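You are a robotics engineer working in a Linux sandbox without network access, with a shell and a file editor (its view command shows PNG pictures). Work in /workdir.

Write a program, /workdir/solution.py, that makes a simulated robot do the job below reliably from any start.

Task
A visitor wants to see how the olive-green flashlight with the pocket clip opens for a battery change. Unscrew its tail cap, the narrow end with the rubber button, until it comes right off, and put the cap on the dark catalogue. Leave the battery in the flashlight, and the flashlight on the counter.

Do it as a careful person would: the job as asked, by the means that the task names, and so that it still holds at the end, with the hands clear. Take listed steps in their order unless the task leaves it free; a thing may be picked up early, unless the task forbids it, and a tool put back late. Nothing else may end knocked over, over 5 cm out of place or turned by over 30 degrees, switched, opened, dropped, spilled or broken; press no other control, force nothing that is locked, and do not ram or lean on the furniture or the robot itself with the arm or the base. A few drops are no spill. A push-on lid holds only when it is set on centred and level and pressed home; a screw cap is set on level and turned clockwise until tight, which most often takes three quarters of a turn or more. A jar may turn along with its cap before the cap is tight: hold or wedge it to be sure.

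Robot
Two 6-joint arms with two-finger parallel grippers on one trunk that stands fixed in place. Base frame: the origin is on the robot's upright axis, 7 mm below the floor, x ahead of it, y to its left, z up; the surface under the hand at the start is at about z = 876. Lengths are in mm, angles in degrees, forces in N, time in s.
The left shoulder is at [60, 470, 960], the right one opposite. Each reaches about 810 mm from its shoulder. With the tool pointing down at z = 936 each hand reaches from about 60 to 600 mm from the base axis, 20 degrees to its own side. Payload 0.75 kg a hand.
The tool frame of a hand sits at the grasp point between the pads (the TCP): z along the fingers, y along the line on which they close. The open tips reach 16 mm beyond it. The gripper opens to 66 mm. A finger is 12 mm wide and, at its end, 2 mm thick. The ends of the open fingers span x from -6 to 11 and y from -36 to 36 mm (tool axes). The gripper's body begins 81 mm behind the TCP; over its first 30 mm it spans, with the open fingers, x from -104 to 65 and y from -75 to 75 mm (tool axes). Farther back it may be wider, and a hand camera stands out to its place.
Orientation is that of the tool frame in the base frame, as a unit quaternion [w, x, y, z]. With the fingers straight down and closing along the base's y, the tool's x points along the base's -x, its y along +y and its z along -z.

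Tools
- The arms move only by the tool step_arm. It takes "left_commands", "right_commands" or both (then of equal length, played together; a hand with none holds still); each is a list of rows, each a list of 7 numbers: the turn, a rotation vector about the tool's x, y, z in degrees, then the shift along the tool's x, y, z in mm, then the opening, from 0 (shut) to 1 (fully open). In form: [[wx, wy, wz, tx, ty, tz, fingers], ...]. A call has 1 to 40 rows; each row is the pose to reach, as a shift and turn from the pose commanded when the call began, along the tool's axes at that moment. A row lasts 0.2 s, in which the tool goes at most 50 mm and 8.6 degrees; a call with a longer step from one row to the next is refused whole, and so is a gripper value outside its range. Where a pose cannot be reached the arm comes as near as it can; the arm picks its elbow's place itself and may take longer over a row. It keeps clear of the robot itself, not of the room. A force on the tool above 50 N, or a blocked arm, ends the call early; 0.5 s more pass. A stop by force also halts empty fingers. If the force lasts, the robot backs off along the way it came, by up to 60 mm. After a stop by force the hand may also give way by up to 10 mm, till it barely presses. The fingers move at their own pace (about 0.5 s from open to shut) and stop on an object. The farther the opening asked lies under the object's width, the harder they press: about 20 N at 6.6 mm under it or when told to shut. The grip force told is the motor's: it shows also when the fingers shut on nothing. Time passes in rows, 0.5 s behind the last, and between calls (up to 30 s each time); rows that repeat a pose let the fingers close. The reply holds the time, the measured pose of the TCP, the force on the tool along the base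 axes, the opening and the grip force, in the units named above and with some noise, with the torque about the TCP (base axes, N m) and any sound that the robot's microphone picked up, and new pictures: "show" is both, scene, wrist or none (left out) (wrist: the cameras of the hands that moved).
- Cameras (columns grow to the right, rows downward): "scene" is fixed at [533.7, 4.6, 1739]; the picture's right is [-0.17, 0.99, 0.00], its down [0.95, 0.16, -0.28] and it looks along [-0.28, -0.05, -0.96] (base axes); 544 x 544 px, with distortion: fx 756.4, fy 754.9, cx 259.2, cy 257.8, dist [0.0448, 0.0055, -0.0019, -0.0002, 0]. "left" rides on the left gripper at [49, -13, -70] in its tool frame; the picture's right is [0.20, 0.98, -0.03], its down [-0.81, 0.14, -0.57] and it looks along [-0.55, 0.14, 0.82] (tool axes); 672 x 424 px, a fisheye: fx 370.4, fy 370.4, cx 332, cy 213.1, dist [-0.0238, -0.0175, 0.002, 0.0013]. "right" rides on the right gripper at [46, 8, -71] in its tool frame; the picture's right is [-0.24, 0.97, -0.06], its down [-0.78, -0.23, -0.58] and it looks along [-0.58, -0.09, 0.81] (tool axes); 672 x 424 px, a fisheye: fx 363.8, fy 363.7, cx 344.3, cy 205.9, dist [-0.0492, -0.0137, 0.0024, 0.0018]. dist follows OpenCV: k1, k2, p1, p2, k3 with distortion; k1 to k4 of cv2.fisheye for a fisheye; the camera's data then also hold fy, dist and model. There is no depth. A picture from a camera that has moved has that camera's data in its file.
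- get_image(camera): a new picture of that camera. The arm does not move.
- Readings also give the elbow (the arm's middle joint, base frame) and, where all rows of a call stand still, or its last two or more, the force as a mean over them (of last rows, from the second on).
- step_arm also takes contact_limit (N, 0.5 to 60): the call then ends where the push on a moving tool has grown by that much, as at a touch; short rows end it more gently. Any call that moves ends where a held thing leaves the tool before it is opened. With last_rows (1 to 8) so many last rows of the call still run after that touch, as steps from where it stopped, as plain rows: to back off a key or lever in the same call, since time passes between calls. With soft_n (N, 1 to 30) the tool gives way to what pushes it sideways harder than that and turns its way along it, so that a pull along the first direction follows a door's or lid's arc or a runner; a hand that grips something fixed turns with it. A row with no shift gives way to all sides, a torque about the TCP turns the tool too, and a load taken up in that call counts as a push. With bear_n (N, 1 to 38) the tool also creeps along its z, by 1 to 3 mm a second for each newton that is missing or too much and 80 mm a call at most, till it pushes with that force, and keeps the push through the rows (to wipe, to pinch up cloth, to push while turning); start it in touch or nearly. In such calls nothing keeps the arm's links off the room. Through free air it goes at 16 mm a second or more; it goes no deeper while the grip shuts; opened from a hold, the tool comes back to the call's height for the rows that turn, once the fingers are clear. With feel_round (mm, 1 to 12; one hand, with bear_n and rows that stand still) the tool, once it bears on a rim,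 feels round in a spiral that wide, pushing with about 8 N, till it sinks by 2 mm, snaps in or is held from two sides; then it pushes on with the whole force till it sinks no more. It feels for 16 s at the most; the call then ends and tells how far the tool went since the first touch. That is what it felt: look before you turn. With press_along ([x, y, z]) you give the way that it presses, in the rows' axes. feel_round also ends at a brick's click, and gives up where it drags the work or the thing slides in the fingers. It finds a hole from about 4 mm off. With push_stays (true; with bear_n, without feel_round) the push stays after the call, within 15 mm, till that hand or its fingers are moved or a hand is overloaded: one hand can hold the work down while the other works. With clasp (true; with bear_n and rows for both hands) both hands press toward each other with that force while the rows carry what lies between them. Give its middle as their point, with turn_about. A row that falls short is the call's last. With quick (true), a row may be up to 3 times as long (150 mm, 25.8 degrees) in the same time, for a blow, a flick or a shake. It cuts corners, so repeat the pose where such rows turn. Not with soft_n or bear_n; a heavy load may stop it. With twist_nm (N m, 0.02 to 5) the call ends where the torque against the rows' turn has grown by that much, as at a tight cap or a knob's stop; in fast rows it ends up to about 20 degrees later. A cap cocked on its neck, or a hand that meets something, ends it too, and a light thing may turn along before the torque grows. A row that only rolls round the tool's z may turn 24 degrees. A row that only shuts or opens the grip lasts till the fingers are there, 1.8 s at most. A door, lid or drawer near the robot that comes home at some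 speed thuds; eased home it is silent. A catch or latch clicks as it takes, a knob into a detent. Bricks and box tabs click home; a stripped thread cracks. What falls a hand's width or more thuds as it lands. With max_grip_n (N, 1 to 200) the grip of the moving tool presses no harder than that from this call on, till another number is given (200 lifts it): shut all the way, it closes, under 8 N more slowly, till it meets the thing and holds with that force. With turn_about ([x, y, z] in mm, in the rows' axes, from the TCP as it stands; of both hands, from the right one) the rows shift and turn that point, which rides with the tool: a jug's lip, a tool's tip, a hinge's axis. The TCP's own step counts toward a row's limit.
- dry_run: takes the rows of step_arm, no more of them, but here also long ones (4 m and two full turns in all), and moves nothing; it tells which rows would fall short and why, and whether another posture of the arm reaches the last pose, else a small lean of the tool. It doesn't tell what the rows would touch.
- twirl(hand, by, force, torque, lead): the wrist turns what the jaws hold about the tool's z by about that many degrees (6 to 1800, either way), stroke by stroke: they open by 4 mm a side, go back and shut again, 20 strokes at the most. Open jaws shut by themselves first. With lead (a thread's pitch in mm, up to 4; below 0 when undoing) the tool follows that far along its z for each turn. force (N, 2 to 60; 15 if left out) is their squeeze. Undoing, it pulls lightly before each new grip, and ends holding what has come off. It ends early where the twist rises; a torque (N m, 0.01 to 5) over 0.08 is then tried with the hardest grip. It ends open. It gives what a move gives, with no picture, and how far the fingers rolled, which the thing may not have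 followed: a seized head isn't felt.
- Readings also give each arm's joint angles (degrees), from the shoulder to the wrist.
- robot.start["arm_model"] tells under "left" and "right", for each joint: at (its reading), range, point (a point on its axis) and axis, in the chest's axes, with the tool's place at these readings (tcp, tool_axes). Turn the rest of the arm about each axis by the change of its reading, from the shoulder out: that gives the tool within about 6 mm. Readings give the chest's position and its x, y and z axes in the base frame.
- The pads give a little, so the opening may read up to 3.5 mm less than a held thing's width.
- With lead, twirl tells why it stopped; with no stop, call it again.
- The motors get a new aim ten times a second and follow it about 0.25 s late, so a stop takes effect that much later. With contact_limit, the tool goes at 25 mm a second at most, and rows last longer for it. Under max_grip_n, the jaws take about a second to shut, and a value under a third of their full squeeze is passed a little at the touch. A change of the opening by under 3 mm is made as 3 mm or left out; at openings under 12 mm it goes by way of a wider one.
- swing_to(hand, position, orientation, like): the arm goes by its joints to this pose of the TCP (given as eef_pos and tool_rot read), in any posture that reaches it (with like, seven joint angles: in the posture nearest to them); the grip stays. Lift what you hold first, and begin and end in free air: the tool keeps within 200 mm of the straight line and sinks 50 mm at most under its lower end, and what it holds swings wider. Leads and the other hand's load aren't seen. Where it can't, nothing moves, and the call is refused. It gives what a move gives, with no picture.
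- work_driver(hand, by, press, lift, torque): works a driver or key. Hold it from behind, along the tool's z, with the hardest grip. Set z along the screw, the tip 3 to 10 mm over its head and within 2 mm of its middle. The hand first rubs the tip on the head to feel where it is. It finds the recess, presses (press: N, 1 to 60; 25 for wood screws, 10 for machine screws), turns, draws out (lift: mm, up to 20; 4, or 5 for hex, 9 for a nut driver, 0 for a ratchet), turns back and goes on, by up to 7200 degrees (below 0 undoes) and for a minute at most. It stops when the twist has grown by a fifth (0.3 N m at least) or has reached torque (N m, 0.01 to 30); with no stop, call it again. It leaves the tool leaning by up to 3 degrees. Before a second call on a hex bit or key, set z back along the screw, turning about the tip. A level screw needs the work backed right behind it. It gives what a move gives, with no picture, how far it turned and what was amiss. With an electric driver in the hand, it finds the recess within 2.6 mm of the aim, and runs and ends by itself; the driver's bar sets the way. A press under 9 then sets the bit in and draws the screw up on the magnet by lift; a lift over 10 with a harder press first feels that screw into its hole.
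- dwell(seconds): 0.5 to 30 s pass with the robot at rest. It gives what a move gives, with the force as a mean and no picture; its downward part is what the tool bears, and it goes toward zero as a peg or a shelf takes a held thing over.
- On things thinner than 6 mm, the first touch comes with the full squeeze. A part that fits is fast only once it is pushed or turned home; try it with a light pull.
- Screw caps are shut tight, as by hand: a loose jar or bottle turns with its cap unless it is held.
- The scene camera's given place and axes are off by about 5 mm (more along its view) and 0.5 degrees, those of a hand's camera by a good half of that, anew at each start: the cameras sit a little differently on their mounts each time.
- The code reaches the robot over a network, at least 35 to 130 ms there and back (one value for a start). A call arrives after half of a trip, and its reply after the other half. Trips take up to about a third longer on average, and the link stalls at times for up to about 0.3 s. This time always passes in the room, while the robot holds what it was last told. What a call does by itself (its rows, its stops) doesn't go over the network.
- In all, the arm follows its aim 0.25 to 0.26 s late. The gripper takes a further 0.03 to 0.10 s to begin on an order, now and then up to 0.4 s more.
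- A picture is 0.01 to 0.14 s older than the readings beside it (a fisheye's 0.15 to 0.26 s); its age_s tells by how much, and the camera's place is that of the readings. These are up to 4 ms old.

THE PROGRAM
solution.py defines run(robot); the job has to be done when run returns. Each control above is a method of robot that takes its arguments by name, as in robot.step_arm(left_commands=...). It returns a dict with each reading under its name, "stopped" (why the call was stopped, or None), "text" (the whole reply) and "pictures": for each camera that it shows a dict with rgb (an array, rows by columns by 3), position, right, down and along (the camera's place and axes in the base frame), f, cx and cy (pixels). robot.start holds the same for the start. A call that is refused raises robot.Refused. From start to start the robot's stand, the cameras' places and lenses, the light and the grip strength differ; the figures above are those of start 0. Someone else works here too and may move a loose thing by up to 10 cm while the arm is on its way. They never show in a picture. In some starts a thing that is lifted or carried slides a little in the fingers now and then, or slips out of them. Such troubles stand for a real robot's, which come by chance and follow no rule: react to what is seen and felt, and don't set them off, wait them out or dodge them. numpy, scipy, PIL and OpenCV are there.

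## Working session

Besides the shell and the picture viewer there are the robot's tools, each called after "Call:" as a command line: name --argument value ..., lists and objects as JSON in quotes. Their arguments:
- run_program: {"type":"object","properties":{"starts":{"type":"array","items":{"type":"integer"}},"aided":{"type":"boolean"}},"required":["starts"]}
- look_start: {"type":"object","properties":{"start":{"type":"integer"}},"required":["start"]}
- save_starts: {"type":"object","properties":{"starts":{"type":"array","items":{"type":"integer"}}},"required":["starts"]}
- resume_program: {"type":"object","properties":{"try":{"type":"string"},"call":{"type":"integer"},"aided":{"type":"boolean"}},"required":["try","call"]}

Start 0 reads:
clock: 0.0
left_eef_pos: [271.0, 104.0, 1133.9]
left_tool_rot: [-0.003, 0.001, 1.0, 0.005]
left_wrist_force: [-0.3, 0.1, 0.6]
left_moment: [0.03, -0.01, 0.01]
left_width: 66.0
left_grasp_force: 0.1
left_joint angles: [60.0, 16.8, 0.0, 53.0, 0.0, 110.9, 59.9]
left_elbow: [132.1, 346.0, 1230.0]
right_eef_pos: [302.5, -185.2, 1134.2]
right_tool_rot: [-0.003, 0.0, 1.0, -0.004]
right_wrist_force: [-0.2, -0.1, 0.4]
right_moment: [-0.03, -0.01, 0.02]
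right_width: 66.0
right_grasp_force: 0.1
right_joint angles: [49.6, 5.3, 0.0, 69.0, -0.1, 106.2, 49.6]
right_elbow: [116.0, -403.9, 1252.9]
chest position: [-0.0, -0.0, 960.1]
chest axes: [[1.0, 0.0, 0.0], [0.0, 1.0, 0.0], [0.0, 0.0, 1.0]]
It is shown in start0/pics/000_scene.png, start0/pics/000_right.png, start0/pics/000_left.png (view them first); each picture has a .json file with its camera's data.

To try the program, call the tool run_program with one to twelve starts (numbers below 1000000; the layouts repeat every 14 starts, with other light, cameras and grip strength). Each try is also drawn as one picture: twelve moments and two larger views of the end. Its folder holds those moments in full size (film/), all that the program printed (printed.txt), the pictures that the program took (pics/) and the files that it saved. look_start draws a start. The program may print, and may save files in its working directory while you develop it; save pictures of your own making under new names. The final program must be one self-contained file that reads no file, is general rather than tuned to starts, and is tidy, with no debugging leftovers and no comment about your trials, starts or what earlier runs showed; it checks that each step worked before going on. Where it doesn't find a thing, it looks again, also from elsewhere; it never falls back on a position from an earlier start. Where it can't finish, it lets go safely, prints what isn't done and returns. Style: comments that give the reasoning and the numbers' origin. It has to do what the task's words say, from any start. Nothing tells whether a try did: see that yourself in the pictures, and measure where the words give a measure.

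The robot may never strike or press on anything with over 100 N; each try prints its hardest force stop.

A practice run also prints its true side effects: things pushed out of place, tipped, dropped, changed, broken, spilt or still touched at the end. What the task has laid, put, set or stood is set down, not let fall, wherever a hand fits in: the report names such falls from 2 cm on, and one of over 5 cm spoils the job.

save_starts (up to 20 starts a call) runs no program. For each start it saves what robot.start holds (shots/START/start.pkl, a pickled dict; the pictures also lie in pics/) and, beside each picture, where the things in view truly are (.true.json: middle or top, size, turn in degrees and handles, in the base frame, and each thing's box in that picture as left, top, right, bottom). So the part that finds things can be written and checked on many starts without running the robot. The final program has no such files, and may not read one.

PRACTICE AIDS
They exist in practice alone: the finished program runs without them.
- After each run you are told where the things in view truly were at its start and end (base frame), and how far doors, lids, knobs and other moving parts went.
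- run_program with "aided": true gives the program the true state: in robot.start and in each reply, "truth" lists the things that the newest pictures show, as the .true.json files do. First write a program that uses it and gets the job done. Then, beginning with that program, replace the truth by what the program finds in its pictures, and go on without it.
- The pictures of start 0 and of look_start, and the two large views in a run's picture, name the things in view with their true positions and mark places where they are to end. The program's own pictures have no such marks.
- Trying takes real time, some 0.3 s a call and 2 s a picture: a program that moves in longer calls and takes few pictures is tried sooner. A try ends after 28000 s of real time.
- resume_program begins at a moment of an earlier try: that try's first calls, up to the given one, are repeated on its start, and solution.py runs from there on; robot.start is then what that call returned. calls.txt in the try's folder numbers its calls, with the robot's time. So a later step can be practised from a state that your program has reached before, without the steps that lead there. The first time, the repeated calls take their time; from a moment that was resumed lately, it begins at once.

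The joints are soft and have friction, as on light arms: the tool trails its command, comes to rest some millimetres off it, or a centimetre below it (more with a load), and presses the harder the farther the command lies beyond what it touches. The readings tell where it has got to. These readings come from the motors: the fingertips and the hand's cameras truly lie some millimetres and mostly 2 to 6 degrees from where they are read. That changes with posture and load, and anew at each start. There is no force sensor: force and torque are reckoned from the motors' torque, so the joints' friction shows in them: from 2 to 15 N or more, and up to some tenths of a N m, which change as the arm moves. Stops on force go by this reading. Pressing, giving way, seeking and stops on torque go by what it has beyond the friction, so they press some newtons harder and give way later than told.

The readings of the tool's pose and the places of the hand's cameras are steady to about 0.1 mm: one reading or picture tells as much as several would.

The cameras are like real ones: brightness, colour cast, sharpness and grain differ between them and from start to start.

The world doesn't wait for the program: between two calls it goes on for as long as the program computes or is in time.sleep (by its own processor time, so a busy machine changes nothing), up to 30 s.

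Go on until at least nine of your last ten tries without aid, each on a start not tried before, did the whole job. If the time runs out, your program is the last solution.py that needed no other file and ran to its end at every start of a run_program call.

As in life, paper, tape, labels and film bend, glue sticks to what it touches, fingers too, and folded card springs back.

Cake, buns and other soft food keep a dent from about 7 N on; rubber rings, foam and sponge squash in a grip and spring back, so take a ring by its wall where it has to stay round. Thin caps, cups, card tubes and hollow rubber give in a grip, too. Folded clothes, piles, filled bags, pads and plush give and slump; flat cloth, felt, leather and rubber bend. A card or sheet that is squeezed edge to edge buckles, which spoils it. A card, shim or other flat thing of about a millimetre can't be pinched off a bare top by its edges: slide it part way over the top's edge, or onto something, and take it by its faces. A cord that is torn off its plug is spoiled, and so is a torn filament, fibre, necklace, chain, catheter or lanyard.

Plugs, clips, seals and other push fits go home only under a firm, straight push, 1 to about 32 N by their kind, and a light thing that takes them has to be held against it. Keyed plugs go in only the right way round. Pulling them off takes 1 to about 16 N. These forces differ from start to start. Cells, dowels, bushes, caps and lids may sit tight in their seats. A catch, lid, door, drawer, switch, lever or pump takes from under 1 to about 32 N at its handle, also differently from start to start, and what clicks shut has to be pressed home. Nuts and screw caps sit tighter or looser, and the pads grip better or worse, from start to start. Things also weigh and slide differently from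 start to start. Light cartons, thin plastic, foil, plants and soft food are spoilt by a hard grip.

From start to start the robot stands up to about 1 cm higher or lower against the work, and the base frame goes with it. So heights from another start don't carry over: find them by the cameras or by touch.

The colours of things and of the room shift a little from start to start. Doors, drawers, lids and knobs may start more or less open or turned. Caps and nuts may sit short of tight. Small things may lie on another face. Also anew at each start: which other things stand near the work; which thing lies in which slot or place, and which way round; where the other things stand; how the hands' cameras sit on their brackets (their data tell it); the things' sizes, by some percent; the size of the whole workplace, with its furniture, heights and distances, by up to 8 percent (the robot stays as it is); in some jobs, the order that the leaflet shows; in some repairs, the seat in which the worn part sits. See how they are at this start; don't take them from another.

```bash
cd /workdir && ls -laR . | head -50 && cat start0/pics/*.json && nproc && python3 -V
```

```text
.:
total 16
drwxr-xr-x  4 agent agent 4096 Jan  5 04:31 .
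drwxr-xr-x 22 root  root  4096 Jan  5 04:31 ..
drwxr-xr-x  2 agent agent 4096 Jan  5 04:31 pics
drwxr-xr-x  3 agent agent 4096 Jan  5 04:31 start0

./pics:
total 8
drwxr-xr-x 2 agent agent 4096 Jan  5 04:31 .
drwxr-xr-x 4 agent agent 4096 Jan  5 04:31 ..

./start0:
total 12
drwxr-xr-x 3 agent agent 4096 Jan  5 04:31 .
drwxr-xr-x 4 agent agent 4096 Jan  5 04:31 ..
drwxr-xr-x 2 agent agent 4096 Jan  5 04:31 pics

./start0/pics:
total 1176
drwxr-xr-x 2 agent agent   4096 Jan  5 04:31 .
drwxr-xr-x 3 agent agent   4096 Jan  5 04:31 ..
-rw-r--r-- 1 agent agent    271 Jan  1  1970 000_left.json
-rw-r--r-- 1 agent agent 417553 Jan  1  1970 000_left.png
-rw-r--r-- 1 agent agent    274 Jan  1  1970 000_right.json
-rw-r--r-- 1 agent agent 392100 Jan  1  1970 000_right.png
-rw-r--r-- 1 agent agent    272 Jan  1  1970 000_scene.json
-rw-r--r-- 1 agent agent 371095 Jan  1  1970 000_scene.png
{"position": [222.8, 90.2, 1205.4], "right": [-0.1926, 0.9803, 0.0441], "down": [0.8157, 0.1349, 0.5626], "along": [0.5456, 0.1443, -0.8255], "f": 370.4, "cx": 332.0, "cy": 213.1, "fy": 370.4, "dist": [-0.0238, -0.0175, 0.002, 0.0013], "model": "fisheye", "age_s": 0.211}{"position": [256.1, -175.6, 1203.7], "right": [0.2408, 0.9692, 0.0525], "down": [0.7817, -0.2257, 0.5813], "along": [0.5753, -0.0989, -0.812], "f": 363.8, "cx": 344.3, "cy": 205.9, "fy": 363.7, "dist": [-0.0492, -0.0137, 0.0024, 0.0018], "model": "fisheye", "age_s": 0.232}{"position": [533.7, 4.6, 1739.0], "right": [-0.1704, 0.9854, 0.0], "down": [0.9451, 0.1634, -0.283], "along": [-0.2789, -0.0482, -0.9591], "f": 756.4, "cx": 259.2, "cy": 257.8, "fy": 754.9, "dist": [0.0448, 0.0055, -0.0019, -0.0002, 0], "model": "radial", "age_s": 0.042}2
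Python 3.13.15
```

View /workdir/start0/pics/000_scene.png

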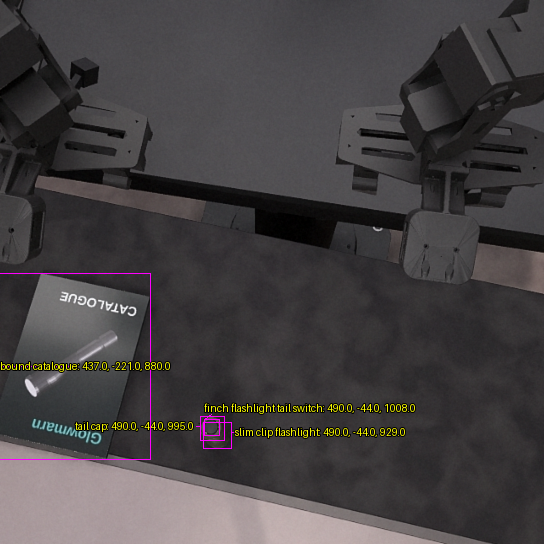

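View /workdir/start0/pics/000_right.png

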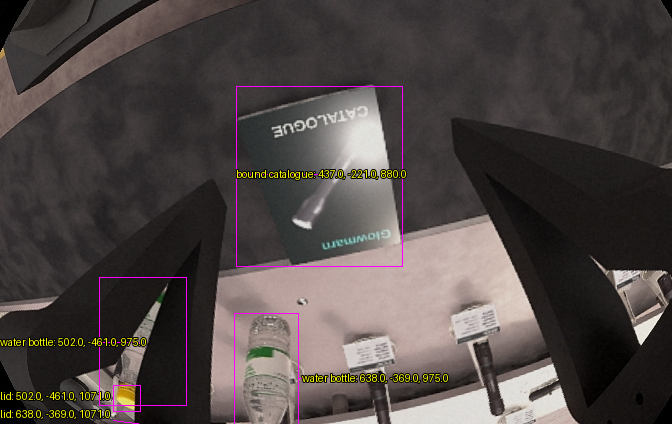

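View /workdir/start0/pics/000_left.png

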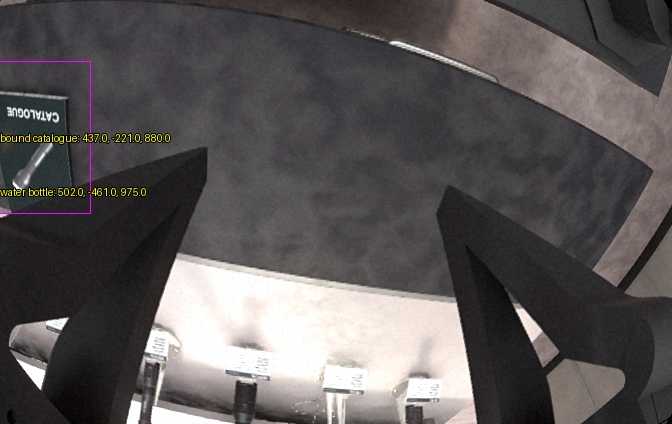

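Call:
save_starts --starts '[0,1,2,3,4,5,6,7,8,9,10,11,12,13,14,15,16,17,18,19]'

```text
shots/0: start.pkl, pics/000_scene.true.json, pics/000_right.true.json, pics/000_left.true.json
shots/1: start.pkl, pics/000_scene.true.json, pics/000_right.true.json, pics/000_left.true.json
shots/2: start.pkl, pics/000_scene.true.json, pics/000_right.true.json, pics/000_left.true.json
shots/3: start.pkl, pics/000_scene.true.json, pics/000_right.true.json, pics/000_left.true.json
shots/4: start.pkl, pics/000_scene.true.json, pics/000_right.true.json, pics/000_left.true.json
shots/5: start.pkl, pics/000_scene.true.json, pics/000_right.true.json, pics/000_left.true.json
shots/6: start.pkl, pics/000_scene.true.json, pics/000_right.true.json, pics/000_left.true.json
shots/7: start.pkl, pics/000_scene.true.json, pics/000_right.true.json, pics/000_left.true.json
shots/8: start.pkl, pics/000_scene.true.json, pics/000_right.true.json, pics/000_left.true.json
shots/9: start.pkl, pics/000_scene.true.json, pics/000_right.true.json, pics/000_left.true.json
shots/10: start.pkl, pics/000_scene.true.json, pics/000_right.true.json, pics/000_left.true.json
shots/11: start.pkl, pics/000_scene.true.json, pics/000_right.true.json, pics/000_left.true.json
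shots/12: start.pkl, pics/000_scene.true.json, pics/000_right.true.json, pics/000_left.true.json
shots/13: start.pkl, pics/000_scene.true.json, pics/000_right.true.json, pics/000_left.true.json
shots/14: start.pkl, pics/000_scene.true.json, pics/000_right.true.json, pics/000_left.true.json
shots/15: start.pkl, pics/000_scene.true.json, pics/000_right.true.json, pics/000_left.true.json
shots/16: start.pkl, pics/000_scene.true.json, pics/000_right.true.json, pics/000_left.true.json
shots/17: start.pkl, pics/000_scene.true.json, pics/000_right.true.json, pics/000_left.true.json
shots/18: start.pkl, pics/000_scene.true.json, pics/000_right.true.json, pics/000_left.true.json
shots/19: start.pkl, pics/000_scene.true.json, pics/000_right.true.json, pics/000_left.true.json
```

Call:
look_start --start 1

```text
clock: 0.0
left_eef_pos: [308.7, 174.4, 1151.3]
left_tool_rot: [-0.004, 0.0, 1.0, 0.004]
left_wrist_force: [0.0, 0.1, -0.8]
left_moment: [-0.05, -0.06, 0.01]
left_width: 65.9
left_grasp_force: 0.0
left_joint angles: [49.9, 9.3, 0.0, 60.3, 0.2, 111.0, 49.9]
left_elbow: [129.0, 388.2, 1246.2]
right_eef_pos: [272.0, -102.0, 1126.2]
right_tool_rot: [-0.003, 0.0, 1.0, -0.004]
right_wrist_force: [0.0, 0.1, 0.4]
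right_moment: [-0.01, 0.04, 0.02]
right_width: 65.9
right_grasp_force: 0.0
right_joint angles: [60.0, 16.5, 0.0, 55.1, 0.1, 109.1, 60.0]
right_elbow: [131.2, -347.1, 1231.0]
chest position: [0.0, 0.0, 960.1]
chest axes: [[1.0, 0.0, 0.0], [0.0, 1.0, 0.0], [0.0, 0.0, 1.0]]
pictures: runs/002_start1/pics/000_scene.png, runs/002_start1/pics/000_right.png, runs/002_start1/pics/000_left.png
```

```bash
cd /workdir && ls shots/0/pics && cat shots/0/pics/*.true.json && python3 -c "
import pickle
d=pickle.load(open('shots/0/start.pkl','rb'))
for k,v in d.items():
    if k=='pictures':
        for c,p in v.items(): print(c,{a:(b if a!='rgb' else b.shape) for a,b in p.items()})
    else: print(k,repr(v))
"
```

```text
000_left.json
000_left.png
000_left.true.json
000_right.json
000_right.png
000_right.true.json
000_scene.json
000_scene.png
000_scene.true.json
{"time_s": 0.0, "things": [{"name": "slim clip flashlight", "centre": [490.0, -44.0, 929.0], "size": [28.0, 28.0, 107.0], "yaw": -14.0, "tilt": 0, "foot_top_z": [876.0, 983.0]}, {"name": "finch flashlight tail switch", "centre": [490.0, -44.0, 1008.0], "handles": [[490.0, -44.0, 1010.0]], "moves": "slides", "axis": [0.0, 0.0, -1.0], "now": -0.0, "shut_open": [0.0, 2.0]}, {"name": "tail cap", "centre": [490.0, -44.0, 995.0], "size": [23.0, 23.0, 22.0], "yaw": -14.0, "tilt": 0, "foot_top_z": [983.0, 1006.0]}, {"name": "bound catalogue", "centre": [437.0, -221.0, 880.0], "size": [132.0, 188.0, 9.0], "yaw": -93.0, "tilt": 0, "foot_top_z": [876.0, 884.0], "box": [-20, 61, 90, 213]}, {"name": "lid", "centre": [502.0, -461.0, 1071.0], "size": [29.0, 29.0, 12.0], "yaw": -103.0, "tilt": 0, "foot_top_z": [1065.0, 1077.0]}, {"name": "water bottle", "centre": [502.0, -461.0, 975.0], "size": [59.0, 59.0, 198.0], "yaw": -103.0, "tilt": 0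, "foot_top_z": [876.0, 1074.0], "box": [-66, 169, -36, 219]}, {"name": "lid", "centre": [638.0, -369.0, 1071.0], "size": [29.0, 29.0, 12.0], "yaw": -58.0, "tilt": 0, "foot_top_z": [1065.0, 1077.0]}, {"name": "water bottle", "centre": [638.0, -369.0, 975.0], "size": [59.0, 59.0, 198.0], "yaw": -58.0, "tilt": 0, "foot_top_z": [876.0, 1074.0]}]}{"time_s": 0.0, "things": [{"name": "slim clip flashlight", "centre": [490.0, -44.0, 929.0], "size": [28.0, 28.0, 107.0], "yaw": -14.0, "tilt": 0, "foot_top_z": [876.0, 983.0]}, {"name": "finch flashlight tail switch", "centre": [490.0, -44.0, 1008.0], "handles": [[490.0, -44.0, 1010.0]], "moves": "slides", "axis": [0.0, 0.0, -1.0], "now": -0.0, "shut_open": [0.0, 2.0]}, {"name": "tail cap", "centre": [490.0, -44.0, 995.0], "size": [23.0, 23.0, 22.0], "yaw": -14.0, "tilt": 0, "foot_top_z": [983.0, 1006.0]}, {"name": "bound catalogue", "centre": [437.0, -221.0, 880.0], "size": [132.0, 188.0, 9.0], "yaw": -93.0, "tilt": 0, "foot_top_z": [876.0, 884.0], "box": [236, 86, 402, 266]}, {"name": "lid", "centre": [502.0, -461.0, 1071.0], "size": [29.0, 29.0, 12.0], "yaw": -103.0, "tilt": 0, "foot_top_z": [1065.0, 1077.0], "box": [113, 385, 140, 411]}, {"name": "water bottle", "centre": [502.0, -461.0, 975.0], "size": [59.0, 59.0, 198.0], "yaw": -103.0, "tilt": 0, "foot_top_z": [876.0, 1074.0], "box": [99, 277, 186, 405]}, {"name": "lid", "centre": [638.0, -369.0, 1071.0], "size": [29.0, 29.0, 12.0], "yaw": -58.0, "tilt": 0, "foot_top_z": [1065.0, 1077.0], "box": [250, 439, 279, 457]}, {"name": "water bottle", "centre": [638.0, -369.0, 975.0], "size": [59.0, 59.0, 198.0], "yaw": -58.0, "tilt": 0, "foot_top_z": [876.0, 1074.0], "box": [234, 313, 298, 446]}]}{"time_s": 0.0, "things": [{"name": "slim clip flashlight", "centre": [490.0, -44.0, 929.0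], "size": [28.0, 28.0, 107.0], "yaw": -14.0, "tilt": 0, "foot_top_z": [876.0, 983.0], "box": [203, 422, 231, 448]}, {"name": "finch flashlight tail switch", "centre": [490.0, -44.0, 1008.0], "handles": [[490.0, -44.0, 1010.0]], "moves": "slides", "axis": [0.0, 0.0, -1.0], "now": -0.0, "shut_open": [0.0, 2.0], "box": [204, 419, 219, 435]}, {"name": "tail cap", "centre": [490.0, -44.0, 995.0], "size": [23.0, 23.0, 22.0], "yaw": -14.0, "tilt": 0, "foot_top_z": [983.0, 1006.0], "box": [200, 416, 224, 440]}, {"name": "bound catalogue", "centre": [437.0, -221.0, 880.0], "size": [132.0, 188.0, 9.0], "yaw": -93.0, "tilt": 0, "foot_top_z": [876.0, 884.0], "box": [-10, 273, 150, 459]}, {"name": "lid", "centre": [502.0, -461.0, 1071.0], "size": [29.0, 29.0, 12.0], "yaw": -103.0, "tilt": 0, "foot_top_z": [1065.0, 1077.0]}, {"name": "water bottle", "centre": [502.0, -461.0, 975.0], "size": [59.0, 59.0, 198.0], "yaw": -103.0, "tilt": 0, "foot_top_z": [876.0, 1074.0]}, {"name": "lid", "centre": [638.0, -369.0, 1071.0], "size": [29.0, 29.0, 12.0], "yaw": -58.0, "tilt": 0, "foot_top_z": [1065.0, 1077.0]}, {"name": "water bottle", "centre": [638.0, -369.0, 975.0], "size": [59.0, 59.0, 198.0], "yaw": -58.0, "tilt": 0, "foot_top_z": [876.0, 1074.0]}]}stopped None
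text 'clock: 0.0\nleft_eef_pos: [271.0, 104.0, 1133.9]\nleft_tool_rot: [-0.003, 0.001, 1.0, 0.005]\nleft_wrist_force: [-0.3, 0.1, 0.6]\nleft_moment: [0.03, -0.01, 0.01]\nleft_width: 66.0\nleft_grasp_force: 0.1\nleft_joint angles: [60.0, 16.8, 0.0, 53.0, 0.0, 110.9, 59.9]\nleft_elbow: [132.1, 346.0, 1230.0]\nright_eef_pos: [302.5, -185.2, 1134.2]\nright_tool_rot: [-0.003, 0.0, 1.0, -0.004]\nright_wrist_force: [-0.2, -0.1, 0.4]\nright_moment: [-0.03, -0.01, 0.02]\nright_width: 66.0\nright_grasp_force: 0.1\nright_joint angles: [49.6, 5.3, 0.0, 69.0, -0.1, 106.2, 49.6]\nright_elbow: [116.0, -403.9, 1252.9]\nchest position: [-0.0, -0.0, 960.1]\nchest axes: [[1.0, 0.0, 0.0], [0.0, 1.0, 0.0], [0.0, 0.0, 1.0]]'
clock 0.0
left_eef_pos [271.0, 104.0, 1133.9]
left_tool_rot [-0.003, 0.001, 1.0, 0.005]
left_wrist_force [-0.3, 0.1, 0.6]
left_moment [0.03, -0.01, 0.01]
left_width 66.0
left_grasp_force 0.1
left_joint angles [60.0, 16.8, 0.0, 53.0, 0.0, 110.9, 59.9]
left_elbow [132.1, 346.0, 1230.0]
right_eef_pos [302.5, -185.2, 1134.2]
right_tool_rot [-0.003, 0.0, 1.0, -0.004]
right_wrist_force [-0.2, -0.1, 0.4]
right_moment [-0.03, -0.01, 0.02]
right_width 66.0
right_grasp_force 0.1
right_joint angles [49.6, 5.3, 0.0, 69.0, -0.1, 106.2, 49.6]
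right_elbow [116.0, -403.9, 1252.9]
chest position [-0.0, -0.0, 960.1]
chest axes [[1.0, 0.0, 0.0], [0.0, 1.0, 0.0], [0.0, 0.0, 1.0]]
scene {'position': array([ 533.7,    4.6, 1739. ]), 'right': array([-0.1704,  0.9854,  0.    ]), 'down': array([ 0.9451,  0.1634, -0.283 ]), 'along': array([-0.2789, -0.0482, -0.9591]), 'f': 756.4, 'cx': 259.2, 'cy': 257.8, 'fy': 754.9, 'dist': array([ 0.0448,  0.0055, -0.0019, -0.0002,  0.    ]), 'model': 'radial', 'age_s': 0.042, 'rgb': (544, 544, 3)}
right {'position': array([ 256.1, -175.6, 1203.7]), 'right': array([0.2408, 0.9692, 0.0525]), 'down': array([ 0.7817, -0.2257,  0.5813]), 'along': array([ 0.5753, -0.0989, -0.812 ]), 'f': 363.8, 'cx': 344.3, 'cy': 205.9, 'fy': 363.7, 'dist': array([-0.0492, -0.0137,  0.0024,  0.0018]), 'model': 'fisheye', 'age_s': 0.232, 'rgb': (424, 672, 3)}
left {'position': array([ 222.8,   90.2, 1205.4]), 'right': array([-0.1926,  0.9803,  0.0441]), 'down': array([0.8157, 0.1349, 0.5626]), 'along': array([ 0.5456,  0.1443, -0.8255]), 'f': 370.4, 'cx': 332.0, 'cy': 213.1, 'fy': 370.4, 'dist': array([-0.0238, -0.0175,  0.002 ,  0.0013]), 'model': 'fisheye', 'age_s': 0.211, 'rgb': (424, 672, 3)}
arm_model {'left': {'at': [60.02, 16.77, 0.0, 53.04, 0.0, 110.94, 59.91], 'range': [[-175.0, 175.0], [-104.0, 70.0], [0.0, 0.0], [2.0, 178.0], [-175.0, 175.0], [-105.0, 126.0], [-175.0, 175.0]], 'point': [[60.0, 470.0, -48.1], [60.0, 470.0, 0.0], [60.0, 470.0, 0.0], [131.7, 345.7, 270.1], [225.5, 183.1, 339.1], [272.4, 101.8, 373.6], [271.7, 103.0, 268.9]], 'axis': [[0.0, 0.0, -1.0], [0.8662, 0.4997, 0.0], [0.0, 0.0, 0.0], [0.8662, 0.4997, 0.0], [-0.469, 0.8129, -0.3452], [0.8662, 0.4997, 0.0], [0.0066, -0.0113, 0.9999]], 'slides': [False, False, False, False, False, False, False], 'tcp': [271.2, 104.0, 173.9], 'tool_axes':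 [[-1.0, 0.001, 0.0058], [0.0011, 0.9999, 0.0113], [-0.0058, 0.0113, -0.9999]]}, 'right': {'at': [49.64, 5.34, 0.0, 69.04, -0.07, 106.23, 49.62], 'range': [[-175.0, 175.0], [-104.0, 70.0], [0.0, 0.0], [2.0, 178.0], [-175.0, 175.0], [-105.0, 126.0], [-175.0, 175.0]], 'point': [[60.0, -470.0, -48.0], [60.0, -470.0, 0.0], [60.0, -470.0, 0.0], [116.5, -403.5, 293.2], [241.2, -256.8, 347.0], [303.6, -183.4, 373.9], [302.9, -184.3, 269.2]], 'axis': [[0.0, 0.0, 1.0], [-0.762, 0.6475, 0.0], [0.0, 0.0, 0.0], [-0.762, 0.6475, 0.0], [0.6236, 0.7339, 0.2692], [-0.7618, 0.6478, -0.0011], [-0.0061, -0.0089, -0.9999]], 'slides': [False, False, False, False, False, False, False], 'tcp': [302.4, -185.2, 174.2], 'tool_axes': [[-1.0, 0.0007, 0.0053], [0.0006, 1.0, -0.0089], [-0.0053, -0.0089, -0.9999]]}}
```

```bash
cd /workdir && mkdir -p dev && cat > dev/mont.py <<'E'
import pickle,numpy as np,sys
from PIL import Image,ImageDraw
def mont(ims,cols,out,labels=None):
    w=max(i.size[0] for i in ims);h=max(i.size[1] for i in ims)
    rows=(len(ims)+cols-1)//cols
    M=Image.new('RGB',(w*cols,h*rows))
    for k,i in enumerate(ims):
        M.paste(i,((k%cols)*w,(k//cols)*h))
        if labels: ImageDraw.Draw(M).text(((k%cols)*w+4,(k//cols)*h+4),str(labels[k]),fill=(255,255,0))
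    M.save(out)
if __name__=='__main__':
    for n,ss in enumerate([range(0,6),range(6,12),range(12,18)]):
        ims=[Image.fromarray(pickle.load(open(f'shots/{s}/start.pkl','rb'))['pictures']['scene']['rgb']) for s in ss]
        mont(ims,3,f'dev/m{n}.png',list(ss))
E
python3 dev/mont.py
```

```text
(no output)
```

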